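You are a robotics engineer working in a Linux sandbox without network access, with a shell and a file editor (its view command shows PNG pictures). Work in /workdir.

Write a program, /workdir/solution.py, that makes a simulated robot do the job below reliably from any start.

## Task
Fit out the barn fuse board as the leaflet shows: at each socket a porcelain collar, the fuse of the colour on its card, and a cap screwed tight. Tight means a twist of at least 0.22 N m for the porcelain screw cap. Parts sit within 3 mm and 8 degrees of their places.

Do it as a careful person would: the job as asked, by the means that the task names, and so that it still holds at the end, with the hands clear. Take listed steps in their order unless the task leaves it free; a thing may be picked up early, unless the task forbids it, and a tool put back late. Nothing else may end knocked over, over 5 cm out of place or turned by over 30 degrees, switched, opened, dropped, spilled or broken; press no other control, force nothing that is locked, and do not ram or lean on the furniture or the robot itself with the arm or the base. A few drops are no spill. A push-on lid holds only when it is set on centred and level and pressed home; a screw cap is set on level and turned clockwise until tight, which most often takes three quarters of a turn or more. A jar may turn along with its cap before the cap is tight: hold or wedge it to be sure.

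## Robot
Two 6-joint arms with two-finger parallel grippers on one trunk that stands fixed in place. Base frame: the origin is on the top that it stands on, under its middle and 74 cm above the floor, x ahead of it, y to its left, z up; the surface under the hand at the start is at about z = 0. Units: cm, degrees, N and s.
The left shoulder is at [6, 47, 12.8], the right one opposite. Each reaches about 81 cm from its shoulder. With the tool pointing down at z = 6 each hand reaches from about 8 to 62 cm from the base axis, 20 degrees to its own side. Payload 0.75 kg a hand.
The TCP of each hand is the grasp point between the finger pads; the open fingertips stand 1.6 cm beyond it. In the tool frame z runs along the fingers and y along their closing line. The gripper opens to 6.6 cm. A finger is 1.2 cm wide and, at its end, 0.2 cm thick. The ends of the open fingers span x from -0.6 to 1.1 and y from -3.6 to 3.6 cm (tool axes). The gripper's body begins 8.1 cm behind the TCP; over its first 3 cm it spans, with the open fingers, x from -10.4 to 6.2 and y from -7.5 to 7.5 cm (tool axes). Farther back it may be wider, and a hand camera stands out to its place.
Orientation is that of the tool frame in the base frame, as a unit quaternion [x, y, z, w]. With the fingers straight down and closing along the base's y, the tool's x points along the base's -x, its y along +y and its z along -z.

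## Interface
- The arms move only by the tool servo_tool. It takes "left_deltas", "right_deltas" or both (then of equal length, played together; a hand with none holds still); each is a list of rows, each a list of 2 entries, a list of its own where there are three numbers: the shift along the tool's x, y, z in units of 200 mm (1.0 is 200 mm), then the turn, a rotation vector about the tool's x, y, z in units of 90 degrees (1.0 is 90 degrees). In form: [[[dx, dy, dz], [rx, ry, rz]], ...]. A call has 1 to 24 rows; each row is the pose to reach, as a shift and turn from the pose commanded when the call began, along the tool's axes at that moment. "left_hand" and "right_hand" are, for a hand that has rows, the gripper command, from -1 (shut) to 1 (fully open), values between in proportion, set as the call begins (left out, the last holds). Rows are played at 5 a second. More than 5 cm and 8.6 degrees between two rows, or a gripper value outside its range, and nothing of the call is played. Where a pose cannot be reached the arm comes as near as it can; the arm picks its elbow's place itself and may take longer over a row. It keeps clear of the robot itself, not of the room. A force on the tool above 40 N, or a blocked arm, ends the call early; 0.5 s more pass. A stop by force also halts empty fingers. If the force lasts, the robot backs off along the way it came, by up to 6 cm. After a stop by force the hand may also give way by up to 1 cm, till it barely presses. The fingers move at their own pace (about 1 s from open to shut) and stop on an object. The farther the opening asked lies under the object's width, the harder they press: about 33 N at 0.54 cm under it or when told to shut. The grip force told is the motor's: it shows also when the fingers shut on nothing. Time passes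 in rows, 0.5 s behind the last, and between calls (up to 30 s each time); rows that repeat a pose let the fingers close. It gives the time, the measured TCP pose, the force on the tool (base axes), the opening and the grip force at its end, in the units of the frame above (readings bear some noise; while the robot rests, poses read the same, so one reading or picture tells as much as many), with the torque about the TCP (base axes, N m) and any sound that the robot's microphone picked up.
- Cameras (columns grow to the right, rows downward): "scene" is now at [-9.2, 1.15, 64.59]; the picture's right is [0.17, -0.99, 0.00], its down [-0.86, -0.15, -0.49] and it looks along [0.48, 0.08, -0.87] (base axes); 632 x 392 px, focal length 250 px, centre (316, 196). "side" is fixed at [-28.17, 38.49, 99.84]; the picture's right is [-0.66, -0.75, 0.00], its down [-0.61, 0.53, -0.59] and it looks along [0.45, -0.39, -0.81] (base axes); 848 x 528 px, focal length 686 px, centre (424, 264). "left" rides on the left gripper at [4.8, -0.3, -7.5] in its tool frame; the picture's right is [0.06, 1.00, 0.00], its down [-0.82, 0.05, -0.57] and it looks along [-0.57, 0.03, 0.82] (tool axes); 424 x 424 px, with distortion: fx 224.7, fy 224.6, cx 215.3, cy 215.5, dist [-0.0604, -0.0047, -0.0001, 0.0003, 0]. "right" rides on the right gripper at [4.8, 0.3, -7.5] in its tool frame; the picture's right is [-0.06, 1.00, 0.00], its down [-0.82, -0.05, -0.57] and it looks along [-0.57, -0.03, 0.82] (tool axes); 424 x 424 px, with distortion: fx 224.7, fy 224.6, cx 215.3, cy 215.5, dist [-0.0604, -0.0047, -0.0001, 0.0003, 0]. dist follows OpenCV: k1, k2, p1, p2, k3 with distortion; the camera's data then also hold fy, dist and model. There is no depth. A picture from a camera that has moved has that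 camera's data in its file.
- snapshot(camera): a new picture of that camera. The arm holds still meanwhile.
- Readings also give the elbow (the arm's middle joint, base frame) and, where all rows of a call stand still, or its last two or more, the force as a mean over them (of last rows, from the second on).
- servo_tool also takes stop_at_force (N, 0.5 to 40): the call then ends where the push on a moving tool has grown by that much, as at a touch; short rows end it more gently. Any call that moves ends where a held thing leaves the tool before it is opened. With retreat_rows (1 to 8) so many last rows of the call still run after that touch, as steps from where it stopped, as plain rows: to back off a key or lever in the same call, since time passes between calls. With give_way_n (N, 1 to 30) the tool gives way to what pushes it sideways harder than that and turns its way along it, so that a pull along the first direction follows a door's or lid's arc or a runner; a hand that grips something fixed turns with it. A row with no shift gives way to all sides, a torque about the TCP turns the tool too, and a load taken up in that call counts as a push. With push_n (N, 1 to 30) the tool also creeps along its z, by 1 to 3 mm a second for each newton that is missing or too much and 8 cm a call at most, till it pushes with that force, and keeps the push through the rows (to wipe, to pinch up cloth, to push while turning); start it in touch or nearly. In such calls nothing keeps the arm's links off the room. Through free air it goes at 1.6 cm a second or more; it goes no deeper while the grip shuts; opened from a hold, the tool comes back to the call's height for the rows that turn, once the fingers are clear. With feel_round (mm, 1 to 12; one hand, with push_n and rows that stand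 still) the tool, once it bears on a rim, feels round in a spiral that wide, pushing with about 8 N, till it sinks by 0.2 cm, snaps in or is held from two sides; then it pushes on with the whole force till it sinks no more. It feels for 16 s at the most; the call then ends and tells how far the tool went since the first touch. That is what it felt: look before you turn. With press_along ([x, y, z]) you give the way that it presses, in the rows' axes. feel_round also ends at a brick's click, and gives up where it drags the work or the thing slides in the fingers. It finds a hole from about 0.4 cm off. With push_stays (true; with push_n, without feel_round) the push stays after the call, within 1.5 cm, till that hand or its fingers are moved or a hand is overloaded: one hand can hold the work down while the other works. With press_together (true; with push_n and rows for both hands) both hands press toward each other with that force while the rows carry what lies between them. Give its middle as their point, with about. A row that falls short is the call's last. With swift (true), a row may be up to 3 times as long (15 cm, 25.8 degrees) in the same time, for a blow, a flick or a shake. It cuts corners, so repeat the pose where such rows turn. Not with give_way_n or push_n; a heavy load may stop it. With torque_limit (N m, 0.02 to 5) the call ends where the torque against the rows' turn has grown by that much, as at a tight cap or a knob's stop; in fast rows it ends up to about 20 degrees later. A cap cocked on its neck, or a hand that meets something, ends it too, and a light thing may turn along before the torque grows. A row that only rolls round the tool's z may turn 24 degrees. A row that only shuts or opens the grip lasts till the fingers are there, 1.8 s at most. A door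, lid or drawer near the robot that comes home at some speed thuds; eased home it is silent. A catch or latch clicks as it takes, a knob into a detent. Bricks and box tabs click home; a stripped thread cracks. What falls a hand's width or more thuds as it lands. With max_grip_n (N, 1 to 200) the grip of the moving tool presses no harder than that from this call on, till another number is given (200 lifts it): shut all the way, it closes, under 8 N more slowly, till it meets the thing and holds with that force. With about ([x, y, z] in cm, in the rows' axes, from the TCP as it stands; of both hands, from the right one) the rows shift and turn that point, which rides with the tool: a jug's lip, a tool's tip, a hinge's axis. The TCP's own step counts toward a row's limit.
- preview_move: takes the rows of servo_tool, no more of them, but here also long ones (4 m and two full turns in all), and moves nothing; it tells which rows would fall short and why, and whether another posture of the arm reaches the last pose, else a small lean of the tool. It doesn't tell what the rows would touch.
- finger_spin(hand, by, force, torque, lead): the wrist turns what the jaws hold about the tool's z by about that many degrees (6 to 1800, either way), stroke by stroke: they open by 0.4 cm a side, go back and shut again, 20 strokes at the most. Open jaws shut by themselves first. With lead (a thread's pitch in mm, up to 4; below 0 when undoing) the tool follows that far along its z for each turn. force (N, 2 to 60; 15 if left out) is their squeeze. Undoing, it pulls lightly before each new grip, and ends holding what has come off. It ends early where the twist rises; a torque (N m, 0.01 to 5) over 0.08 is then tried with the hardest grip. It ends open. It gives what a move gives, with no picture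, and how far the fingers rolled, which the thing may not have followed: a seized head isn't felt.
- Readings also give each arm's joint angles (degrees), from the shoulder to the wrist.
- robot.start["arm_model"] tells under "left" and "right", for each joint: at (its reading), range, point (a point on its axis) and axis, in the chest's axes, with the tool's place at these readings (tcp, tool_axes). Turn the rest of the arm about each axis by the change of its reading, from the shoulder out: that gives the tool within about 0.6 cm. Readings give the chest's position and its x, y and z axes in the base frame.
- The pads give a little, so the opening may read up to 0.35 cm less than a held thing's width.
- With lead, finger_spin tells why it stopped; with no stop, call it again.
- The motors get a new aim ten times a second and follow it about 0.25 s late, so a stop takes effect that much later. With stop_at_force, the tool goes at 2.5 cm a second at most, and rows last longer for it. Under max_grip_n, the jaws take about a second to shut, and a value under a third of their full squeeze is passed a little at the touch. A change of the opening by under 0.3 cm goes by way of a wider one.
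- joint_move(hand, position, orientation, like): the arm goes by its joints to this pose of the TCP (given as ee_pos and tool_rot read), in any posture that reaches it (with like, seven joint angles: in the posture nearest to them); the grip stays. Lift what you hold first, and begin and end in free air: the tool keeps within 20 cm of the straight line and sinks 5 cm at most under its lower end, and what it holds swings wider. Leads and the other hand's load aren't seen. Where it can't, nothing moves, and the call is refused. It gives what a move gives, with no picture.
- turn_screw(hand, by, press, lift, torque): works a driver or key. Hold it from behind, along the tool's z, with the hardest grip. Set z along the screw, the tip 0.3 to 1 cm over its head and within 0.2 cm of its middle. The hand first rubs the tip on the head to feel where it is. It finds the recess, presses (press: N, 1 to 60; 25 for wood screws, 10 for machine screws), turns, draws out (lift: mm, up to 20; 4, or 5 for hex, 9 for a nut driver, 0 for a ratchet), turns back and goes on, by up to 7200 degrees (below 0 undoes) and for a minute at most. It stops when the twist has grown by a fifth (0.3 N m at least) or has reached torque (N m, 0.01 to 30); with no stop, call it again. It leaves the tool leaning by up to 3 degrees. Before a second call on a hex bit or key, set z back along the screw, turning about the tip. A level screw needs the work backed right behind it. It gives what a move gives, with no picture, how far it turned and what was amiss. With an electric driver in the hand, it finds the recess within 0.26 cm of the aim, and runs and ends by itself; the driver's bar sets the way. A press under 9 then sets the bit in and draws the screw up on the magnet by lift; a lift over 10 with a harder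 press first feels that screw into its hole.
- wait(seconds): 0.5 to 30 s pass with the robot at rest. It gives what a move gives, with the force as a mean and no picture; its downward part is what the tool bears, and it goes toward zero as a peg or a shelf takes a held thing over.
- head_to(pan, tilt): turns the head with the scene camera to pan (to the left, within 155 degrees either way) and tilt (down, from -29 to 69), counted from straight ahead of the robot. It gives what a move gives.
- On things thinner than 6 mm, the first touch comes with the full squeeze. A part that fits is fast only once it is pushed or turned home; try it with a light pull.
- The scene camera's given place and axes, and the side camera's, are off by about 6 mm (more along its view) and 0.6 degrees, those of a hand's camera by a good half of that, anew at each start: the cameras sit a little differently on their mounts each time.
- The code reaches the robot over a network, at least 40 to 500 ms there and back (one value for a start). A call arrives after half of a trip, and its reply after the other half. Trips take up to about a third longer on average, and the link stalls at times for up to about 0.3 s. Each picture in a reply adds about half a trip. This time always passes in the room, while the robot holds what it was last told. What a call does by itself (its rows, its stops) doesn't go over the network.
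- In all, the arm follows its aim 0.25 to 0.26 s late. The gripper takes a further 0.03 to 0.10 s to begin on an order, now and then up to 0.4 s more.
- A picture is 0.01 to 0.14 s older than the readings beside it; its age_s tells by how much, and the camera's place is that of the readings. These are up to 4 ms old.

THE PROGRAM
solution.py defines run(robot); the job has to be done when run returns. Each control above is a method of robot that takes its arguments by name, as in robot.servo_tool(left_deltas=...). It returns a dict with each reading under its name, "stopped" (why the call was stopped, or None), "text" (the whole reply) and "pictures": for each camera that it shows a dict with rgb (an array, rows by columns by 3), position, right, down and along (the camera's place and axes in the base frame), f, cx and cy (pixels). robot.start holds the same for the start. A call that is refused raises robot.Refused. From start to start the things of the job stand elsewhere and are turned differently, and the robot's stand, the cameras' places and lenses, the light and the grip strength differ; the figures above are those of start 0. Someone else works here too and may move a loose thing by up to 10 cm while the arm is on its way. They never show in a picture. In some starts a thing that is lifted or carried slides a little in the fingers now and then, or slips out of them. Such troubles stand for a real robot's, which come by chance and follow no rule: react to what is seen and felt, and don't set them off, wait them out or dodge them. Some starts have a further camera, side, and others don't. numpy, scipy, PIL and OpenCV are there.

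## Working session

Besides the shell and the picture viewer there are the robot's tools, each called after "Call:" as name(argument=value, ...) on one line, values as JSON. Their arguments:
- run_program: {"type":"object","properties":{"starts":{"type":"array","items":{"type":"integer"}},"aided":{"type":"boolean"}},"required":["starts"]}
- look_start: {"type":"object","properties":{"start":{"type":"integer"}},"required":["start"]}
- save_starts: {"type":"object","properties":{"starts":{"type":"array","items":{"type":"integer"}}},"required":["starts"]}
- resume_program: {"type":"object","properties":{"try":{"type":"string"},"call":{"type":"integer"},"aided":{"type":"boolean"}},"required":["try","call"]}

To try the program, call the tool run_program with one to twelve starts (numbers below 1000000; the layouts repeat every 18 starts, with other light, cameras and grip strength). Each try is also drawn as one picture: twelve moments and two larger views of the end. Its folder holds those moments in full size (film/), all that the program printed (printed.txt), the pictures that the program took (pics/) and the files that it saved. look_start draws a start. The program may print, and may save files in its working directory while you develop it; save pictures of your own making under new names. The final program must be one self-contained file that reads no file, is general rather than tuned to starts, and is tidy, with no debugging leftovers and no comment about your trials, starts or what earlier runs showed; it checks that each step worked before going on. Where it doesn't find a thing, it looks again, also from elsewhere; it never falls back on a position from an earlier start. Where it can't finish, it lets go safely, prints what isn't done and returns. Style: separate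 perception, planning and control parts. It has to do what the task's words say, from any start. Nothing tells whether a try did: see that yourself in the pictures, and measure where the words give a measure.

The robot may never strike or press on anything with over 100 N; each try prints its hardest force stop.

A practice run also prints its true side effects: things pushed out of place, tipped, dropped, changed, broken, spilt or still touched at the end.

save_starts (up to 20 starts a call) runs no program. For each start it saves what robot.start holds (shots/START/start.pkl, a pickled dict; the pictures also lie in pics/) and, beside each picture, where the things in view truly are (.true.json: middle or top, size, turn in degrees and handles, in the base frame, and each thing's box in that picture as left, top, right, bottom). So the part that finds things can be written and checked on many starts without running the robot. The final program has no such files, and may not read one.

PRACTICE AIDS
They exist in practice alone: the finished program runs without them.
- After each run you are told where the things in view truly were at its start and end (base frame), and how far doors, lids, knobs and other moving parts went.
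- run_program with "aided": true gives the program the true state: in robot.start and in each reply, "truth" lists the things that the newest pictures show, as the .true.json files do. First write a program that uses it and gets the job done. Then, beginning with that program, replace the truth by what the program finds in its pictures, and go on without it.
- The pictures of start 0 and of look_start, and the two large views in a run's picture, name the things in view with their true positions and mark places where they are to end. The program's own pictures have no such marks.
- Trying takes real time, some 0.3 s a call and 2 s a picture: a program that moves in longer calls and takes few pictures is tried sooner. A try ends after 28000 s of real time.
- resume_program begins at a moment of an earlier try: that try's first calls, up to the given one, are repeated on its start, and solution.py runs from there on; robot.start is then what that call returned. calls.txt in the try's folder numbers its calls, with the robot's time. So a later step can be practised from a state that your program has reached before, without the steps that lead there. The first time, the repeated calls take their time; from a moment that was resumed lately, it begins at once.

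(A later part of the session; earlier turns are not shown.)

Call:
run_program(starts=[18,19,20,21,22,23,24,25], aided=true)

```text
start 18: the program ran to its end; ended at 1210 s after 560 calls; force stops 0; side effects: none; picture: runs/013_start18/film.png
truly, at the start (base frame, cm): porcelain collar middle [22.1, 27.5, 0.6], turned 155.0 degrees; green fuse cartridge middle [29.3, 35.2, 2.5], turned -118.0 degrees; porcelain collar middle [29.4, 48.4, 0.6], turned -122.0 degrees; blue fuse cartridge middle [6.2, 15.4, 2.5], turned 2.0 degrees; porcelain collar middle [34.4, 25.3, 0.6], turned -100.0 degrees; red fuse cartridge middle [29.2, -13.0, 2.5], turned 155.0 degrees; porcelain collar middle [47.6, 31.0, 0.6], turned 138.0 degrees; yellow fuse cartridge middle [12.7, -1.3, 2.5], turned -42.0 degrees; porcelain screw cap middle [16.3, -18.1, 1.7], turned -143.0 degrees; porcelain screw cap middle [8.7, -26.5, 1.7], turned -92.0 degrees; porcelain screw cap middle [24.0, -20.0, 1.7], turned 73.0 degrees; porcelain screw cap middle [16.6, -34.0, 1.7], turned 83.0 degrees
truly, at the end (base frame, cm): porcelain collar middle [25.0, 8.6, 4.8], turned -174.0 degrees; green fuse cartridge middle [25.0, 16.1, 4.7], turned -90.0 degrees; porcelain collar middle [25.1, 1.3, 4.8], turned -153.0 degrees; blue fuse cartridge middle [25.0, 8.7, 4.7], turned 31.0 degrees; porcelain collar middle [25.1, 16.1, 4.8], turned -130.0 degrees; red fuse cartridge middle [25.0, 1.3, 4.7], turned 93.0 degrees; porcelain collar middle [25.0, -6.1, 4.8], turned 125.0 degrees; yellow fuse cartridge middle [25.0, -6.0, 4.7], turned -73.0 degrees; porcelain screw cap middle [25.0, 16.1, 5.9], turned -103.0 degrees; porcelain screw cap middle [25.0, 1.3, 5.9],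 turned -179.0 degrees; porcelain screw cap middle [25.0, 8.7, 5.9], turned 32.0 degrees; porcelain screw cap middle [25.0, -6.1, 5.9], turned 43.0 degrees; fuse block middle [11.5, 18.0, 1.1], turned -90.0 degrees
All four sockets are fitted out and their caps are tight.

start 19: the program ran to its end; ended at 1294 s after 613 calls; force stops 0; side effects: none; picture: runs/013_start19/film.png
truly, at the start (base frame, cm): porcelain collar middle [34.8, 22.5, 0.6], turned 89.0 degrees; green fuse cartridge middle [46.2, -17.7, 2.5], turned 149.0 degrees; porcelain collar middle [45.5, 28.0, 0.6], turned 123.0 degrees; blue fuse cartridge middle [14.9, 13.8, 2.5], turned -47.0 degrees; porcelain collar middle [51.2, 9.8, 0.6], turned 145.0 degrees; red fuse cartridge middle [52.8, -7.1, 2.5], turned -143.0 degrees; porcelain collar middle [59.7, 38.1, 0.6], turned 62.0 degrees; yellow fuse cartridge middle [21.4, -4.4, 2.5], turned 124.0 degrees; porcelain screw cap middle [17.3, -17.2, 1.7], turned 44.0 degrees; porcelain screw cap middle [24.0, -23.7, 1.7], turned -45.0 degrees; porcelain screw cap middle [35.7, -24.8, 1.7], turned 26.0 degrees; porcelain screw cap middle [30.7, -39.1, 1.7], turned 23.0 degrees; fuse block middle [26.5, 13.0, 1.1], turned -90.0 degrees; fuse board leaflet middle [68.3, 6.0, 13.3], turned -88.0 degrees
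truly, at the end (base frame, cm): porcelain collar middle [40.0, 3.6, 4.8], turned 89.0 degrees; green fuse cartridge middle [40.0, 11.1, 4.7], turned 163.0 degrees; porcelain collar middle [40.1, -3.8, 4.8], turned 91.0 degrees; blue fuse cartridge middle [40.0, 3.7, 4.7], turned 27.0 degrees; porcelain collar middle [40.1, 11.1, 4.8], turned 148.0 degrees; red fuse cartridge middle [40.0, -3.7, 4.7], turned -175.0 degrees; porcelain collar middle [40.0, -11.1, 4.8], turned 18.0 degrees; yellow fuse cartridge middle [40.0, -11.1, 4.7], turned 48.0 degrees; porcelain screw cap middle [40.0, 11.1, 5.9], turned 95.0 degrees; porcelain screw cap middle [40.0, -3.7, 5.9], turned -130.0 degrees; porcelain screw cap middle [40.0, 3.7, 5.9], turned -31.0 degrees; porcelain screw cap middle [40.0, -11.1, 5.9], turned -3.0 degrees; fuse block middle [26.5, 13.0, 1.1], turned -90.0 degrees
All four sockets are fitted out and their caps are tight.

start 20: the program ran to its end; ended at 1145 s after 583 calls; force stops 0; side effects: none; picture: runs/013_start20/film.png
truly, at the start (base frame, cm): porcelain collar middle [37.2, 28.3, 0.6], turned -66.0 degrees; green fuse cartridge middle [27.0, 31.5, 2.5], turned 170.0 degrees; porcelain collar middle [33.9, 43.2, 0.6], turned 72.0 degrees; blue fuse cartridge middle [10.5, 22.2, 2.5], turned -27.0 degrees; porcelain collar middle [47.2, 31.8, 0.6], turned -77.0 degrees; red fuse cartridge middle [16.4, -4.1, 2.5], turned 148.0 degrees; porcelain collar middle [42.2, 42.7, 0.6], turned 58.0 degrees; yellow fuse cartridge middle [23.7, 0.2, 2.5], turned -174.0 degrees; porcelain screw cap middle [8.4, -3.2, 1.7], turned 107.0 degrees; porcelain screw cap middle [27.6, -34.8, 1.7], turned -55.0 degrees;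 porcelain screw cap middle [26.2, -15.6, 1.7], turned 60.0 degrees; porcelain screw cap middle [35.9, -28.2, 1.7], turned -177.0 degrees; fuse block middle [21.5, 18.0, 1.1], turned -90.0 degrees; fuse board leaflet middle [63.0, -1.8, 13.3], turned -77.0 degrees
truly, at the end (base frame, cm): porcelain collar middle [35.0, -6.2, 4.8], turned -66.0 degrees; green fuse cartridge middle [35.0, 16.1, 4.7], turned -176.0 degrees; porcelain collar middle [35.0, 16.1, 4.8], turned 59.0 degrees; blue fuse cartridge middle [35.0, 8.6, 4.7], turned 46.0 degrees; porcelain collar middle [35.0, 8.6, 4.8], turned -77.0 degrees; red fuse cartridge middle [35.0, 1.3, 4.7], turned -139.0 degrees; porcelain collar middle [35.0, 1.3, 4.8], turned 40.0 degrees; yellow fuse cartridge middle [35.0, -6.1, 4.7], turned 109.0 degrees; porcelain screw cap middle [35.0, 16.1, 5.9], turned 126.0 degrees; porcelain screw cap middle [35.0, 1.3, 5.9], turned -83.0 degrees; porcelain screw cap middle [35.0, 8.7, 5.9], turned 19.0 degrees; porcelain screw cap middle [35.0, -6.1, 5.9], turned 142.0 degrees; fuse block middle [21.5, 18.0, 1.1], turned -90.0 degrees
All four sockets are fitted out and their caps are tight.

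start 21: the program ran to its end; ended at 1209 s after 606 calls; force stops 0; side effects: none; picture: runs/013_start21/film.png
truly, at the start (base frame, cm): porcelain collar middle [31.5, 34.6, 0.6], turned 92.0 degrees; green fuse cartridge middle [23.0, 0.8, 2.5], turned 6.0 degrees; porcelain collar middle [25.5, 49.9, 0.6], turned 102.0 degrees; blue fuse cartridge middle [48.3, 13.4, 2.5], turned -148.0 degrees; porcelain collar middle [48.3, 21.9, 0.6], turned -19.0 degrees; red fuse cartridge middle [10.7, 5.2, 2.5], turned 119.0 degrees; porcelain collar middle [43.8, 31.5, 0.6], turned -35.0 degrees; yellow fuse cartridge middle [20.8, 40.2, 2.5], turned 163.0 degrees; porcelain screw cap middle [15.6, -9.3, 1.7], turned -117.0 degrees; porcelain screw cap middle [33.6, -24.0, 1.7], turned -59.0 degrees; porcelain screw cap middle [47.9, -17.9, 1.7], turned 89.0 degrees; porcelain screw cap middle [28.5, -32.6, 1.7], turned -43.0 degrees; fuse block middle [21.5, 18.0, 1.1], turned -90.0 degrees; fuse board leaflet middle [65.0, 3.2, 13.3], turned -97.0 degrees
truly, at the end (base frame, cm): porcelain collar middle [35.1, 1.3, 4.8], turned 92.0 degrees; green fuse cartridge middle [35.0, 16.1, 4.7], turned 80.0 degrees; porcelain collar middle [35.0, 16.1, 4.8], turned 58.0 degrees; blue fuse cartridge middle [35.0, 8.7, 4.7], turned -104.0 degrees; porcelain collar middle [35.0, -6.1, 4.8], turned -34.0 degrees; red fuse cartridge middle [35.0, 1.4, 4.7], turned -122.0 degrees; porcelain collar middle [35.0, 8.7, 4.8], turned -30.0 degrees; yellow fuse cartridge middle [35.0, -6.1, 4.7], turned 58.0 degrees; porcelain screw cap middle [35.0, 16.1, 5.9], turned -52.0 degrees; porcelain screw cap middle [35.0, 8.7, 5.9], turned -69.0 degrees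; porcelain screw cap middle [35.0, 1.3, 5.9], turned 33.0 degrees; porcelain screw cap middle [35.0, -6.1, 5.9], turned -97.0 degrees; fuse block middle [21.5, 18.0, 1.1], turned -90.0 degrees
Setback: the fingers did not close on the cap.
All four sockets are fitted out and their caps are tight.

start 22: the program ran to its end; ended at 1264 s after 569 calls; force stops 0; side effects: none; picture: runs/013_start22/film.png
truly, at the start (base frame, cm): porcelain collar middle [18.8, 31.7, 0.6], turned 132.0 degrees; green fuse cartridge middle [2.2, -20.9, 2.5], turned -3.0 degrees; porcelain collar middle [25.4, 43.2, 0.6], turned 129.0 degrees; blue fuse cartridge middle [31.9, -0.4, 2.5], turned -76.0 degrees; porcelain collar middle [30.5, 23.5, 0.6], turned 98.0 degrees; red fuse cartridge middle [-1.7, 19.6, 2.5], turned 136.0 degrees; porcelain collar middle [28.3, 32.7, 0.6], turned -70.0 degrees; yellow fuse cartridge middle [41.0, 30.1, 2.5], turned 119.0 degrees; porcelain screw cap middle [12.4, -13.7, 1.7], turned -115.0 degrees; porcelain screw cap middle [7.7, -27.3, 1.7], turned 3.0 degrees; porcelain screw cap middle [20.1, -19.4, 1.7], turned 68.0 degrees; porcelain screw cap middle [31.0, -27.0, 1.7], turned 15.0 degrees; fuse board leaflet middle [48.4, 1.0, 13.3], turned -97.0 degrees; fuse block middle [11.5, 13.0, 1.1], turned -90.0 degrees
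truly, at the end (base frame, cm): porcelain collar middle [25.0, 3.7, 4.8], turned 148.0 degrees; green fuse cartridge middle [24.9, 11.1, 4.7], turned -79.0 degrees; porcelain collar middle [25.1, 11.1, 4.8], turned 113.0 degrees; blue fuse cartridge middle [25.0, 3.7, 4.7], turned -93.0 degrees; porcelain collar middle [25.0, -11.2, 4.8], turned 97.0 degrees; red fuse cartridge middle [25.1, -3.7, 4.7], turned -135.0 degrees; porcelain collar middle [25.0, -3.7, 4.8], turned -72.0 degrees; yellow fuse cartridge middle [25.0, -11.1, 4.7], turned 119.0 degrees; porcelain screw cap middle [25.0, 11.1, 5.9], turned -96.0 degrees; porcelain screw cap middle [25.0, -3.7, 5.9], turned -84.0 degrees; porcelain screw cap middle [25.0, -11.1, 5.9], turned -17.0 degrees; porcelain screw cap middle [25.0, 3.7, 5.9], turned -27.0 degrees; fuse block middle [11.5, 13.0, 1.1], turned -90.0 degrees
Setback: the yellow fuse is not where it stood.
All four sockets are fitted out and their caps are tight.

start 23: the program ran to its end; ended at 1180 s after 554 calls; force stops 0; side effects: none; picture: runs/013_start23/film.png
truly, at the start (base frame, cm): porcelain collar middle [24.9, 22.4, 0.6], turned -173.0 degrees; green fuse cartridge middle [33.8, 18.3, 2.5], turned 60.0 degrees; porcelain collar middle [28.5, 30.2, 0.6], turned 92.0 degrees; blue fuse cartridge middle [29.8, 36.0, 2.5], turned 67.0 degrees; porcelain collar middle [46.6, 25.7, 0.6], turned -153.0 degrees; red fuse cartridge middle [20.0, 30.1, 2.5], turned -161.0 degrees; porcelain collar middle [37.3, 34.3, 0.6], turned 27.0 degrees; yellow fuse cartridge middle [6.5, 5.9, 2.5], turned 31.0 degrees; porcelain screw cap middle [9.4, -17.3, 1.7], turned -46.0 degrees; porcelain screw cap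 middle [26.9, -32.0, 1.7], turned -169.0 degrees; porcelain screw cap middle [29.6, -25.5, 1.7], turned 93.0 degrees; porcelain screw cap middle [24.8, -41.7, 1.7], turned -59.0 degrees; fuse board leaflet middle [51.1, -2.8, 13.3], turned -98.0 degrees; fuse block middle [16.5, 13.0, 1.1], turned -90.0 degrees
truly, at the end (base frame, cm): porcelain collar middle [30.0, 3.6, 4.8], turned -158.0 degrees; green fuse cartridge middle [30.0, 11.0, 4.7], turned 133.0 degrees; porcelain collar middle [30.0, 11.1, 4.8], turned 122.0 degrees; blue fuse cartridge middle [30.0, 3.7, 4.7], turned 97.0 degrees; porcelain collar middle [30.0, -11.1, 4.8], turned -153.0 degrees; red fuse cartridge middle [30.0, -3.7, 4.7], turned -133.0 degrees; porcelain collar middle [30.0, -3.7, 4.8], turned 12.0 degrees; yellow fuse cartridge middle [30.0, -11.0, 4.7], turned -16.0 degrees; porcelain screw cap middle [30.0, 11.1, 5.9], turned -12.0 degrees; porcelain screw cap middle [30.0, 3.7, 5.9], turned 150.0 degrees; porcelain screw cap middle [30.0, -3.7, 5.9], turned 22.0 degrees; porcelain screw cap middle [30.0, -11.1, 5.9], turned -85.0 degrees; fuse block middle [16.5, 13.0, 1.1], turned -90.0 degrees
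All four sockets are fitted out and their caps are tight.

start 24: the program ran to its end; ended at 1330 s after 601 calls; force stops 0; side effects: none; picture: runs/013_start24/film.png
truly, at the start (base frame, cm): porcelain collar middle [39.6, 17.2, 0.6], turned 123.0 degrees; green fuse cartridge middle [54.7, 7.7, 2.5], turned -101.0 degrees; porcelain collar middle [36.4, 24.8, 0.6], turned 84.0 degrees; blue fuse cartridge middle [28.0, 28.0, 2.5], turned 35.0 degrees; porcelain collar middle [52.9, 18.3, 0.6], turned -135.0 degrees; red fuse cartridge middle [24.2, -6.5, 2.5], turned -25.0 degrees; porcelain collar middle [40.4, 32.5, 0.6], turned -155.0 degrees; yellow fuse cartridge middle [50.5, -10.9, 2.5], turned 53.0 degrees; porcelain screw cap middle [21.8, -34.4, 1.7], turned 91.0 degrees; porcelain screw cap middle [37.7, -33.8, 1.7], turned 177.0 degrees; porcelain screw cap middle [29.5, -23.8, 1.7], turned 65.0 degrees; porcelain screw cap middle [28.2, -32.1, 1.7], turned -159.0 degrees; fuse block middle [26.5, 8.0, 1.1], turned -90.0 degrees; fuse board leaflet middle [69.5, -11.8, 13.3], turned -96.0 degrees
truly, at the end (base frame, cm): porcelain collar middle [40.0, -8.7, 4.8], turned 109.0 degrees; green fuse cartridge middle [40.1, 6.1, 4.7], turned -73.0 degrees; porcelain collar middle [40.0, -1.3, 4.8], turned 83.0 degrees; blue fuse cartridge middle [39.9, -1.3, 4.7], turned 64.0 degrees; porcelain collar middle [40.1, -16.1, 4.8], turned 150.0 degrees; red fuse cartridge middle [40.0, -8.6, 4.7], turned -86.0 degrees; porcelain collar middle [40.0, 6.1, 4.8], turned -165.0 degrees; yellow fuse cartridge middle [40.1, -16.1, 4.7], turned 97.0 degrees; porcelain screw cap middle [40.0, -16.1, 5.9], turned 47.0 degrees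; porcelain screw cap middle [40.0, -1.3, 5.9], turned 122.0 degrees; porcelain screw cap middle [40.0, 6.1, 5.9], turned 25.0 degrees; porcelain screw cap middle [40.0, -8.7, 5.9], turned 159.0 degrees; fuse block middle [26.5, 8.0, 1.1], turned -90.0 degrees
All four sockets are fitted out and their caps are tight.

start 25: the program ran to its end; ended at 1234 s after 620 calls; force stops 0; side effects: none; picture: runs/013_start25/film.png
truly, at the start (base frame, cm): porcelain collar middle [30.8, 34.1, 0.6], turned -50.0 degrees; green fuse cartridge middle [43.4, -13.6, 2.5], turned 37.0 degrees; porcelain collar middle [39.1, 38.1, 0.6], turned -57.0 degrees; blue fuse cartridge middle [14.9, 18.2, 2.5], turned -48.0 degrees; porcelain collar middle [39.6, 28.5, 0.6], turned 124.0 degrees; red fuse cartridge middle [27.5, -22.5, 2.5], turned 101.0 degrees; porcelain collar middle [56.1, 37.4, 0.6], turned -109.0 degrees; yellow fuse cartridge middle [20.0, 11.8, 2.5], turned -114.0 degrees; porcelain screw cap middle [17.7, -6.4, 1.7], turned 172.0 degrees; porcelain screw cap middle [17.4, -17.5, 1.7], turned 116.0 degrees; porcelain screw cap middle [46.3, -19.8, 1.7], turned 128.0 degrees; porcelain screw cap middle [24.2, -34.3, 1.7], turned 105.0 degrees; fuse block middle [26.5, 18.0, 1.1], turned -90.0 degrees
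truly, at the end (base frame, cm): porcelain collar middle [40.0, 16.1, 4.8], turned -79.0 degrees; green fuse cartridge middle [40.0, 16.1, 4.7], turned 127.0 degrees; porcelain collar middle [40.0, 1.3, 4.8], turned -75.0 degrees; blue fuse cartridge middle [40.0, 8.7, 4.7], turned 25.0 degrees; porcelain collar middle [40.0, 8.7, 4.8], turned 125.0 degrees; red fuse cartridge middle [40.0, 1.3, 4.7], turned 66.0 degrees; porcelain collar middle [40.0, -6.0, 4.8], turned -167.0 degrees; yellow fuse cartridge middle [40.0, -6.1, 4.7], turned 170.0 degrees; porcelain screw cap middle [40.0, 16.1, 5.9], turned -124.0 degrees; porcelain screw cap middle [40.0, 8.7, 5.9], turned 162.0 degrees; porcelain screw cap middle [40.0, 1.3, 5.9], turned 101.0 degrees; porcelain screw cap middle [40.0, -6.1, 5.9], turned 64.0 degrees; fuse block middle [26.5, 18.0, 1.1], turned -90.0 degrees
Setback: the collar does not go onto its socket.
All four sockets are fitted out and their caps are tight.
```

```bash
cd /workdir; for s in 21 22 25; do echo == $s; grep -B12 -A6 "SETBACK" runs/013_start$s/log.txt | cut -c1-200; done
```

```text
== 21
[454 863s]   move l 47.77 to [35.2  1.5 11.6] err [-1.38 -0.03  1.09] dq [ -59.65   66.04  -66.75    0.87    0.57 -168.36] eq [-1.6  -1.92  1.36  0.87  0.75 -1.29]
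[455 863s] fit fit_on_socket sup 0.93 n 57 [-0.04 -0.16  0.85] [-0.7  0.2  0. ]
[455 863s] fit fit_on_socket sup 0.95 n 58 [-0.04 -0.18  0.63] [-0.6  0.2  0. ]
[455 863s] fit fit_on_socket sup 0.95 n 58 [-0.04 -0.19  0.39] [-0.5  0.3  0. ]
[455 863s] fit fit_on_socket sup 0.98 n 60 [-0.04 -0.2   0.15] [-0.4  0.3 -0. ]
[455 863s] fit fit_on_socket sup 0.97 n 58 [-0.05 -0.21 -0.09] [-0.2  0.4  0. ]
[455 863s] SEE_FITTED True cap [-0.06 -0.22  5.16] [0.3 0.4] ([35.0, 1.3, 7.0], 0)
[456 866s]   move l 4.29 to [35.2  1.3  8.6] err [-0.92 -0.44  1.41] dq [ 1.63  2.5   3.21 -0.91 -5.9   1.39] eq [-1.19 -1.6   0.2   0.32  0.39 -1.1 ]
[457 867s]   move l 1.74 to [35.2  1.3  8.6] err [-0.84 -0.74  1.4 ] dq [ 1.19  1.6  -0.2  -0.32 -0.39  1.1 ] eq [-1.11 -1.19 -0.52 -0.16  0.26 -0.59]
[458 869s]   move l 1.80 to [35.2  1.3  8.6] err [-0.84 -0.74  1.39] dq [ 1.11  1.19  0.52  0.16 -0.26  0.59] eq [-1.12 -1.39 -0.13 -0.12 -0.14 -0.32]
[459 870s]   move l 1.79 to [35.2  1.3  8.6] err [-0.85 -0.72  1.38] dq [1.12 1.39 0.13 0.12 0.14 0.32] eq [-1.1  -1.38 -0.14 -0.16 -0.05  0.54]
[460 873s] grip 0 -> 0.0 24.0
[460 873s] SETBACK ('the fingers did not close on the cap',) ['work', 'attempt', 'g', 'tighten']
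[460 873s] PRINT Setback: the fingers did not close on the cap.
[460 873s] STEP recover
[461 874s] grip 1.2 -> 1.02 0.0
[462 876s]   move l 2.98 to [35.   0.8 13. ] err [ 1.91  1.69 -1.18] dq [ 0.   -0.09 -5.54  0.    5.62 -0.04] eq [ 2.57  0.35  1.6   0.26 -0.53  0.36]
[462 876s] STEP survey
[464 883s]   move l 46.75 to [27.  47.1 21.9] err [ 1.98  0.52 -0.76] dq [ 55.53 -68.68  69.41   0.07  -0.11 164.04] eq [ 2.02  4.95 -2.23 -0.88 -1.21  1.6 ]
== 22
[207 402s] SEE_FITTED True red fuse [ 0.03 -0.12  2.18] [0.3 0.5] ([25.1, -3.7, 4.7], 1)
[208 403s]   move l 0.03 to [24.9 -3.7  7.1] err [ 0.01 -0.04  0.02] dq [ 0.   -0.01 -0.04  0.    0.05  0.  ] eq [-0.01  0.08 -0.2   0.01  0.11 -0.01]
[209 406s] grip 3.4000000000000004 -> 3.34 0.1
[210 408s]   move l 2.60 to [24.9 -3.7  9.7] err [ 0.04 -0.03  0.04] dq [ 0.   -0.59 -3.91 -0.    4.49  0.09] eq [ 0.01  0.12 -0.3   0.05  0.18  0.2 ]
[211 408s] fit fit_on_socket sup 0.81 n 35 [ 0.07 -0.05  0.04] [-0.4  0.6 -0. ]
[211 408s] SEE_FITTED True red fuse [ 0.03 -0.08  2.19] [0.6 0.4] ([25.1, -3.7, 4.7], 0)
[211 408s] STEP fit fuse 3
[211 408s] PICK_FOR_SOCKET yellow fuse ('right', np.float64(0.1), 0)
[211 408s] STEP pick ('yellow fuse', array([ 52.8, -63.7,   0. ]))
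[211 408s] PICK_FOR_SOCKET yellow fuse ('right', np.float64(0.1), 0)
[213 417s]   move l 52.08 to [26.7 46.9 21.8] err [-0.3  -0.21  0.19] dq [ 70.27 -70.84  69.35  -1.79   1.    55.17] eq [ 0.69 -1.6   0.74 -1.29 -0.6   1.12]
[214 421s]   move r 34.47 to [ 53.  -63.8   8.4] err [-0.25  0.67 -1.21] dq [-17.06  61.22 -47.97  -4.71 -12.62   1.03] eq [ 0.41  0.83  0.97  0.57 -0.23  0.44]
[215 421s] SETBACK ('the yellow fuse is not where it stood',) ['fit', 'g', 'pick', 'see_standing']
[215 421s] PRINT Setback: the yellow fuse is not where it stood.
[215 421s] STEP recover
[216 424s] grip 5.62 -> 5.63 0.1
[217 426s]   move r 5.82 to [ 52.8 -63.1  13. ] err [-0.04  0.06 -1.06] dq [-0.   -2.29 -7.42 -0.01  9.72  0.09] eq [ 0.02  0.98  0.41  0.08 -0.33 -0.04]
[217 426s] STEP survey
[218 430s]   move r 32.44 to [ 26.7 -46.4  21.8] err [-0.17 -0.23  0.65] dq [ 18.07 -59.54  53.35   2.4    4.12   0.06] eq [-0.89 -1.42 -0.26  0.24  0.1  -0.57]
== 25
[67 161s] SEE_HELD collar [ 0.48 -0.02  1.78] [-30.    0.8] world [40.04 -6.25  6.68] [ 1.  -0.5] ([40.3, -6.2, 6.8], 1)
[67 161s] fit see_board sup 0.81 n 60 [ 0.01 -0.02 -0.02] [ 0.   0.4 -0.3]
[68 162s]   move l 0.55 to [39.4 -5.8  7.5] err [0.07 0.01 0.  ] dq [-0.3  -0.83  2.61  0.92 -2.44 -0.79] eq [ 0.06  0.04 -0.05 -0.03 -0.04  0.48]
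[69 162s] fit fit_part sup 0.88 n 66 [ 0.  0. -0.] [ 0.1 -0.1  0. ]
[69 162s] SEE_HELD collar [ 0.48 -0.01  1.78] [-30.    0.7] world [39.78 -6.21  6.4 ] [ 0.  -0.1] ([40.1, -6.2, 6.5], 0)
[69 162s] fit see_board sup 0.87 n 58 [ 0.   -0.02 -0.01] [0.7 0.5 0.2]
[70 164s]   move l 0.29 to [39.4 -5.8  7.4] err [0.   0.05 0.03] dq [ 0.01  0.12  0.2   0.04  0.03 -0.36] eq [-0.1  -0.26  0.55  0.67 -0.54 -0.77]
[71 166s]   move l 1.90 to [39.4 -5.8  5.5] err [ 0.1  -0.04  1.37] dq [ 0.1   1.47  0.95 -0.06 -2.11 -0.06] eq [ 0.05 -1.26 -0.06 -0.02  0.28  0.08]
[72 170s]   move l 1.37 to [39.4 -5.8  5.5] err [ 0.31 -0.25  1.41] dq [-0.05  1.26  0.06  0.02 -0.28 -0.08] eq [ 0.2  -0.95 -0.55 -0.33 -0.09  1.07]
[74 177s]   move l 1.46 to [39.4 -5.8  5.5] err [ 0.41 -0.29  1.41] dq [-0.2   0.95  0.55  0.33  0.09 -1.07] eq [ 0.21 -0.81 -0.73 -0.02 -0.14  0.89]
[74 177s] PRESS_IN False 4.17 [ 0.44 -0.33  5.14] [2.3, -4.2, 9.0]
[75 179s]   move l 0.89 to [39.8 -6.   7.8] err [-0.04 -0.08  0.06] dq [ 0.   -0.55 -0.76 -0.31  1.28  0.41] eq [-0.02  0.14 -0.43 -0.28  0.4   0.46]
[75 179s] SETBACK ('the collar does not go onto its socket',) ['g', 'fit', 'g', 'insert']
[75 179s] PRINT Setback: the collar does not go onto its socket.
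[75 179s] STEP recover
[76 180s] grip 0 -> 4.66 32.4
[77 183s]   move l 5.03 to [39.8 -6.2 13. ] err [-0.14  0.01 -0.05] dq [ 0.   -2.24 -5.79 -1.43  7.88  2.11] eq [-0.04 -0.14  0.29 -0.25 -0.08 -0.02]
[78 185s]   move l 14.03 to [50.6 -4.1  4.5] err [0.34 0.06 0.95] dq [ 10.43  17.33 -16.15  -6.22  -1.27  12.06] eq [ 0.29 -0.62 -0.32 -0.17  0.08  0.47]
[79 185s] fit fit_part sup 0.75 n 56 [-0.   -0.01 -0.  ] [1.2 2.4 0. ]
```

View /workdir/runs/013_start22/film.png

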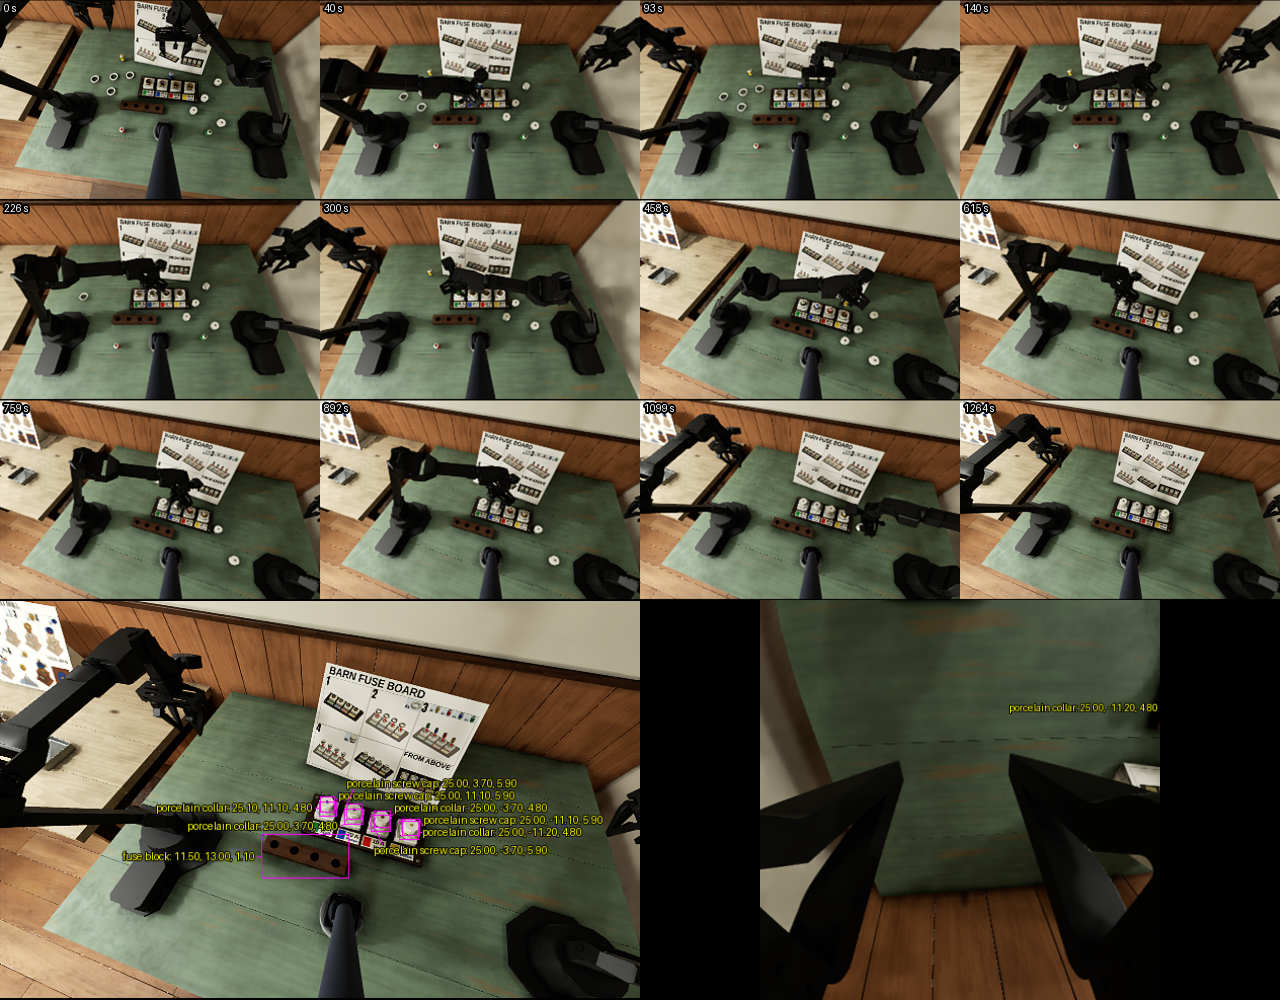

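```bash
cd /workdir; grep -v "fit fit_on_socket" runs/013_start21/log.txt | awk -F'[][ ]' '$2>=398 && $2<=454' | grep -vE "PICK_FOR|SEE_HELD| fit " | cut -c1-190 | head -50
```

```text
[398 735s]   move l 0.51 to [35.2  8.7  7.9] err [0.09 0.03 0.18] dq [ 0.03 -0.09  1.04 -0.09 -0.75  0.02] eq [ 0.09 -0.24  0.05  0.04 -0.09 -0.35]
[399 737s] grip 0 -> 3.41 33.3
[400 740s] ROLL True -107 [35.05  8.72  8.01] [0.6, -1.2, -0.6] 0.02
[401 745s] ROLL True -59 [34.99  8.84  7.94] [-5.0, 4.6, -0.1] 0.06
[402 751s] ROLL True -11 [35.08  8.97  7.92] [-1.4, 2.0, -0.2] 0.11
[403 756s] ROLL True 37 [35.22  9.04  7.88] [-0.5, 3.0, -0.6] 0.05
[404 762s] ROLL True 85 [35.33  8.96  7.82] [1.2, -0.5, 0.4] 0.08
[405 767s] ROLL True 133 [35.36  8.81  7.78] [-0.8, 1.3, -0.3] 0.09
[406 770s] ROLL True 159 [35.32  8.76  7.76] [3.7, -5.1, 0.5] 0.05
[406 770s] TURN_CAP False 158.7 0.05
[407 772s] grip 5.0 -> 5.03 0.1
[408 776s] ROLL True -164 [35.26  8.86  7.72] [-0.6, 1.1, -2.1] 0.04
[409 776s] SEE_FITTED True cap [-0.05 -0.15  4.15] [ 0.3 -0.3] ([35.0, 8.7, 6.0], 0)
[410 779s] grip 0 -> 3.43 33.3
[411 784s] ROLL True -117 [35.13  8.8   7.68] [0.8, 1.0, -1.3] 0.06
[412 790s] ROLL True -69 [35.12  8.85  7.64] [-2.8, 2.3, 0.2] 0.05
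[413 794s] REPLY servo_tool stopped in row 13 (left hand): the torque grew by the amount asked; the commanded pose is now the measured one ["left joints allow a turn about the tool's z of: [
[413 794s] ROLL False -46 [35.11  8.89  7.62] [2.0, -2.9, 3.2] 0.01
[419 801s] TURN_CAP True -43.0 0.43
[420 803s] grip 5.0 -> 4.98 0.1
[421 804s]   move l 2.65 to [35.1  8.9 10.3] err [-0.18  0.03 -0.33] dq [ 0.   -1.42 -2.9   0.01  4.32 -0.03] eq [-0.03  0.1   0.48 -0.29 -0.27  1.96]
[422 804s] SEE_FITTED True cap [-0.01 -0.01  4.14] [-0.3 -0.1] ([35.0, 8.7, 5.9], 0)
[422 804s] STEP pick ('cap', array([ 48.1, -18.1,   0. ]))
[424 811s]   move l 40.82 to [27.  47.1 21.9] err [1.46 0.49 0.12] dq [ 52.88 -54.46  41.34   0.58  13.52  40.92] eq [ 1.94  2.64 -2.15 -0.81 -0.8   3.36]
[425 817s]   move r 38.48 to [ 48.  -18.2   7. ] err [-0.16  0.67  0.2 ] dq [ 35.24  56.27 -35.34  -0.06 -30.82 -15.64] eq [ 0.76  0.15 -0.62 -0.1   0.14  0.71]
[427 819s]   move r 1.30 to [ 48.1 -17.9   6. ] err [-0.15  0.39  0.16] dq [-0.47  1.01  0.8   0.12 -1.49 -0.44] eq [ 0.48 -0.1  -0.12 -0.06 -0.07  0.2 ]
[428 820s]   move r 0.45 to [ 48.1 -17.9   6. ] err [-0.16  0.12 -0.07] dq [-0.48  0.1   0.12  0.06  0.07 -0.2 ] eq [ 0.23 -0.1   0.33 -0.08 -0.3   0.21]
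[429 822s]   move r 1.89 to [ 48.1 -17.9   4. ] err [0.01 0.03 0.14] dq [-0.23  1.6   1.16  0.18 -2.69 -0.39] eq [ 0.05 -0.16  0.01 -0.08 -0.01  0.04]
[431 823s]   move r 0.47 to [ 48.1 -18.    3.7] err [ 0.01 -0.04  0.01] dq [-0.04  0.38  0.32  0.09 -0.54 -0.02] eq [-0.03 -0.13  0.24 -0.05 -0.28 -0.14]
[432 825s] grip 0 -> 3.46 32.8
[433 827s]   move r 3.45 to [ 48.  -18.1   7. ] err [-0.34 -0.28 -0.83] dq [-0.   -2.63 -2.68 -0.19  5.32  0.33] eq [-0.08  0.35  0.98  0.07 -0.35  0.01]
[434 827s] STEP insert right 2
[435 831s]   move r 24.24 to [35.   1.4 12. ] err [0.07 0.16 0.8 ] dq [ 29.1   14.82 -37.23 -12.94  27.68  75.49] eq [ 0.28 -0.44 -0.58 -0.77  0.11  0.43]
[437 833s]   move r 1.70 to [35.   1.5 11.1] err [0.13 0.1  0.17] dq [-0.04  0.45  2.33  0.13 -1.83  0.09] eq [-0.01  0.23 -0.72 -0.18  0.29  0.22]
[438 834s]   move r 0.24 to [35.   1.5 11.1] err [0.08 0.02 0.07] dq [ 0.01 -0.23  0.72  0.18 -0.29 -0.22] eq [ 0.01  0.27 -0.6  -0.2   0.42 -0.1 ]
[440 835s]   move r 0.17 to [35.   1.4 10.9] err [-0.06  0.08 -0.38] dq [-0.05 -0.43  1.04  0.26 -0.8   0.04] eq [ 0.03  0.38 -0.    0.16 -0.15  0.02]
[441 836s]   move r 0.39 to [35.   1.4 10.9] err [-0.09 -0.18 -0.49] dq [-0.03 -0.38  0.   -0.16  0.15 -0.02] eq [ 0.04  0.34  0.28 -0.12  0.27  0.18]
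[442 837s]   move r 0.53 to [35.   1.4 10.9] err [ 0.11  0.07 -0.11] dq [-0.04 -0.34 -0.28  0.12 -0.27 -0.18] eq [-0.03  0.13 -0.01 -0.11 -0.32  0.14]
[443 838s]   move r 0.16 to [35.   1.4 10.9] err [ 0.03 -0.07  0.23] dq [ 0.03 -0.13  0.01  0.11  0.32 -0.14] eq [-0.05  0.04 -0.54 -0.01  0.67 -0.11]
[444 841s]   move r 1.84 to [35.   1.4  9.3] err [ 0.06 -0.04  0.18] dq [ 0.05  0.19  3.16 -0.06 -3.49  0.64] eq [-0.09 -0.26  0.14  0.05 -0.1  -0.06]
[444 841s] PRESS_IN True 6.4 [ 0.06 -0.03  6.13] [1.6, 1.9, 4.0]
[445 843s]   move r 1.30 to [35.   1.4  8.2] err [-0.08 -0.02  0.39] dq [ 0.09  0.55  1.48 -0.11 -1.77  0.42] eq [ 0.14 -0.53  0.26 -0.21  0.   -0.17]
[445 843s] PRESS_IN True 5.28 [-0.06 -0.01  5.22] [2.5, 7.4, 11.5]
[446 843s] SEE_FITTED True cap [-0.06 -0.06  5.14] [-0.2  0.4] ([35.0, 1.3, 7.0], 0)
[447 844s]   move r 0.03 to [34.9  1.4  8.6] err [-0.03  0.02 -0.01] dq [ 0.   -0.01 -0.04  0.    0.06 -0.01] eq [ 0.08  0.01  0.02 -0.14 -0.04  0.11]
[448 846s] grip 4.7 -> 4.69 0.0
[449 848s]   move r 2.65 to [34.9  1.4 11.1] err [-0.11 -0.04 -0.21] dq [ 0.   -0.53 -4.12  0.15  4.57 -0.91] eq [ 0.04  0.06  0.26  0.1  -0.02  0.09]
[450 848s] SEE_FITTED True cap [-0.08  0.    5.16] [-0.2  0.2] ([35.0, 1.3, 7.0], 0)
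[450 848s] STEP tighten 2
[452 856s]   move r 49.89 to [ 27.3 -46.6  22.1] err [-0.33 -0.14 -0.15] dq [-63.46 -69.5   67.36  12.39   6.93 -58.8 ] eq [-1.46 -1.05  1.05  1.11 -0.53 -1.48]
```

```bash
cd /workdir; awk -F'[][ ]' '$2>=36 && $2<=68' runs/013_start25/log.txt | cut -c1-180 | grep -vE "^\[.*(fit fit_part)" | head -60; grep SURVEY runs/013_start22/log.txt
```

```text
[37 98s]   move r 53.43 to [ 26.8 -46.8  22.1] err [-0.28  0.28  0.43] dq [-63.39 -72.9   71.52  11.01  13.96 -43.61] eq [-0.02 -1.86  0.47  0.81 -0.53 -0.06]
[39 100s] SURVEY [('gre', 43, -14), ('blu', 14, 19), ('red', 27, -23), ('yel', 20, 12), ('col', 39, 29), ('cap', 17, -18), ('col', 39, 38), ('cap', 23, -35), ('cap', 46, -20), ('co
[39 100s] STEP fit collar 3
[39 100s] PICK_FOR_SOCKET collar ('left', np.float64(2.6), 22)
[39 100s] PICK_FOR_SOCKET collar ('left', np.float64(2.6), 22)
[39 100s] PICK_FOR_SOCKET collar ('left', np.float64(2.5), 22)
[39 100s] PICK_FOR_SOCKET collar ('left', np.float64(2.7), 22)
[39 100s] STEP pick ('collar', array([55.7, 37.4, -0. ]))
[39 100s] PICK_FOR_SOCKET collar ('left', np.float64(2.5), 22)
[40 110s]   move l 35.00 to [55.5 37.5  4.7] err [-0.11 -0.15 -0.22] dq [ -9.94  51.82 -21.66  -3.83 -51.56   8.31] eq [-0.06  0.29 -0.14 -0.49  0.38  0.1 ]
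[41 110s] fit standing_parts sup 0.87 n 74 [0.01 0.05 0.01] [-0.   0.2 -0. ]
[41 110s] fit standing_parts sup 0.17 n 15 [0.16 0.06 0.04] [ 0. -0.  0.]
[41 110s] fit standing_parts sup 0.14 n 10 [ 0.07 -0.02 -0.01] [-0. -0. -0.]
[42 111s]   move l 1.03 to [55.3 37.5  3.5] err [-0.08 -0.15 -0.09] dq [ 0.1   0.65  1.29  0.32 -2.45  0.15] eq [-0.07  0.08  0.03 -0.45  0.07  0.32]
[43 112s]   move l 1.13 to [55.3 37.5  2.3] err [-0.05 -0.14 -0.03] dq [ 0.07  1.15  0.62  0.31 -1.94 -0.14] eq [-0.08  0.07 -0.11 -0.37  0.23  0.26]
[44 112s] fit standing_parts sup 0.93 n 82 [ 0.03 -0.   -0.01] [-0.1  0.  -0. ]
[45 114s]   move l 0.40 to [55.4 37.5  2. ] err [-0.02 -0.09 -0.03] dq [ 0.1   0.38  0.21  0.39 -0.75 -0.18] eq [-0.1  -0.04  0.17 -0.04 -0.29 -0.13]
[46 116s] grip 0 -> 4.65 33.0
[47 118s]   move l 2.70 to [55.3 37.5  4.4] err [-0.23  0.14 -0.59] dq [ 0.   -2.74 -1.49  0.33  4.22 -0.4 ] eq [ 0.01  0.62 -0.05  0.44  0.57 -0.23]
[48 118s] SEE_HELD collar [ 0.42 -0.01  1.79] [-21.7   0.2] world [55.37 37.52  2.67] [ 1.3 -0.2] ([55.8, 37.5, 2.7], 1)
[48 118s] STEP insert left 3
[50 127s]   move l 46.37 to [39.4 -5.8  8.4] err [ 0.22  0.08 -1.35] dq [-49.25  21.61 -46.88   8.87  24.7  -22.68] eq [-0.09  1.47 -0.3   1.06 -0.17 -0.41]
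[51 127s] SEE_HELD collar [ 0.43 -0.01  1.77] [-21.9  -0.1] world [39.86 -5.98  5.89] [-0.4 -1.6] ([40.2, -6.1, 6.0], 1)
[51 127s] fit see_board sup 0.90 n 61 [ 0.12 -0.08 -0.06] [0.6 0.8 0.2]
[52 128s]   move l 0.38 to [39.5 -5.9  7.5] err [ 0.04  0.02 -0.07] dq [ 0.35 -0.83  0.95 -1.67 -0.87  0.72] eq [-0.    0.33 -0.55  0.12  0.56 -0.3 ]
[53 128s] SEE_HELD collar [ 0.44 -0.01  1.77] [-21.9   0. ] world [39.77 -6.18  6.22] [ 0.7 -0.4] ([40.1, -6.2, 6.3], 0)
[53 128s] fit see_board sup 0.88 n 65 [ 0.07 -0.1  -0.09] [0.6 0.7 0.1]
[54 131s]   move l 2.03 to [39.6 -6.   5.5] err [ 0.36 -0.22  1.42] dq [-0.01  0.43  3.17  0.2  -3.86 -0.14] eq [ 0.16 -0.78 -0.9   0.05  0.23  0.2 ]
[55 136s]   move l 1.48 to [39.6 -6.   5.5] err [ 0.29 -0.15  1.42] dq [-0.16  0.78  0.9  -0.05 -0.23 -0.2 ] eq [ 0.08 -0.88 -0.76  0.28  0.41  0.08]
[57 142s]   move l 1.45 to [39.6 -6.   5.5] err [ 0.41 -0.13  1.45] dq [-0.08  0.88  0.76 -0.28 -0.41 -0.08] eq [ 0.28 -1.14 -0.24 -0.03 -0.3   0.16]
[57 142s] PRESS_IN False 4.17 [ 0.44 -0.17  5.18] [6.7, -10.3, 4.4]
[58 144s]   move l 0.92 to [40.  -6.1  7.8] err [ 0.02 -0.08  0.17] dq [ 0.   -0.35 -1.11 -0.1   1.46  0.18] eq [-0.04 -0.22  0.21  0.11 -0.45  0.02]
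[59 144s] SEE_HELD collar [ 0.47 -0.01  1.79] [-28.6   0.4] world [40.23 -6.57  6.78] [ 4.7 -3.5] ([40.5, -6.5, 6.9], 6)
[59 144s] fit see_board sup 0.76 n 57 [-0.04  0.    0.04] [-0.5 -0.7  0.3]
[60 145s]   move l 0.95 to [39.4 -5.8  7.5] err [ 0.    0.09 -0.07] dq [ -1.1   -5.71  13.44   4.99 -13.19  -4.54] eq [ 0.05  0.01  0.03 -0.04  0.2  -0.2 ]
[61 145s] SEE_HELD collar [ 0.45 -0.02  1.82] [-28.4   0.5] world [39.74 -6.15  6.31] [-0.3  0.5] ([40.0, -6.1, 6.5], 0)
[61 145s] fit see_board sup 0.90 n 61 [ 0.02 -0.05 -0.03] [0.7 0.6 0.2]
[62 148s]   move l 2.05 to [39.4 -5.8  5.5] err [-0.   -0.18  1.47] dq [ 0.1   1.77  0.47 -0.17 -1.24  0.15] eq [-0.13 -1.4   0.15  0.22 -0.18 -0.05]
[63 153s]   move l 1.48 to [39.4 -5.8  5.5] err [ 0.39 -0.19  1.43] dq [ 0.13  1.4  -0.15 -0.22  0.18  0.05] eq [ 0.14 -1.14 -0.1   0.48 -0.6   0.26]
[65 159s]   move l 1.50 to [39.4 -5.8  5.5] err [ 0.34 -0.11  1.41] dq [-0.14  1.14  0.1  -0.48  0.6  -0.26] eq [ 0.14 -1.02 -0.47  0.31  0.2   0.05]
[65 159s] PRESS_IN False 4.17 [ 0.37 -0.14  5.14] [5.1, -6.3, 4.5]
[66 161s]   move l 0.90 to [39.7 -5.9  7.8] err [-0.03  0.09 -0.03] dq [ 0.   -0.52 -0.83 -0.25  1.33  0.36] eq [-0.02 -0.05  0.08  0.11  0.22 -0.26]
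[67 161s] SEE_HELD collar [ 0.48 -0.02  1.78] [-30.    0.8] world [40.04 -6.25  6.68] [ 1.  -0.5] ([40.3, -6.2, 6.8], 1)
[67 161s] fit see_board sup 0.81 n 60 [ 0.01 -0.02 -0.02] [ 0.   0.4 -0.3]
[68 162s]   move l 0.55 to [39.4 -5.8  7.5] err [0.07 0.01 0.  ] dq [-0.3  -0.83  2.61  0.92 -2.44 -0.79] eq [ 0.06  0.04 -0.05 -0.03 -0.04  0.48]
[41 114s] SURVEY [('gre', 2, -20), ('blu', 31, 0), ('col', 28, 32), ('yel', 53, -64), ('col', 30, 23), ('col', 19, 31), ('col', 25, 43), ('cap', 31, -26), ('cap', 8, -27), ('red', -2, 19), ('cap', 20, -19), ('cap', 12, -13)]
[133 269s] SURVEY [('gre', 2, -20), ('blu', 31, 0), ('red', -2, 19), ('yel', 53, -64), ('cap', 8, -27), ('cap', 20, -19), ('cap', 12, -13), ('cap', 31, -26)]
[220 432s] SURVEY [('cap', 7, -27), ('cap', 20, -19), ('cap', 30, -27), ('cap', 12, -13), ('yel', 41, 29)]
[252 491s] SURVEY [('cap', 20, -19), ('cap', 31, -26), ('cap', 8, -27), ('cap', 12, -13)]
```

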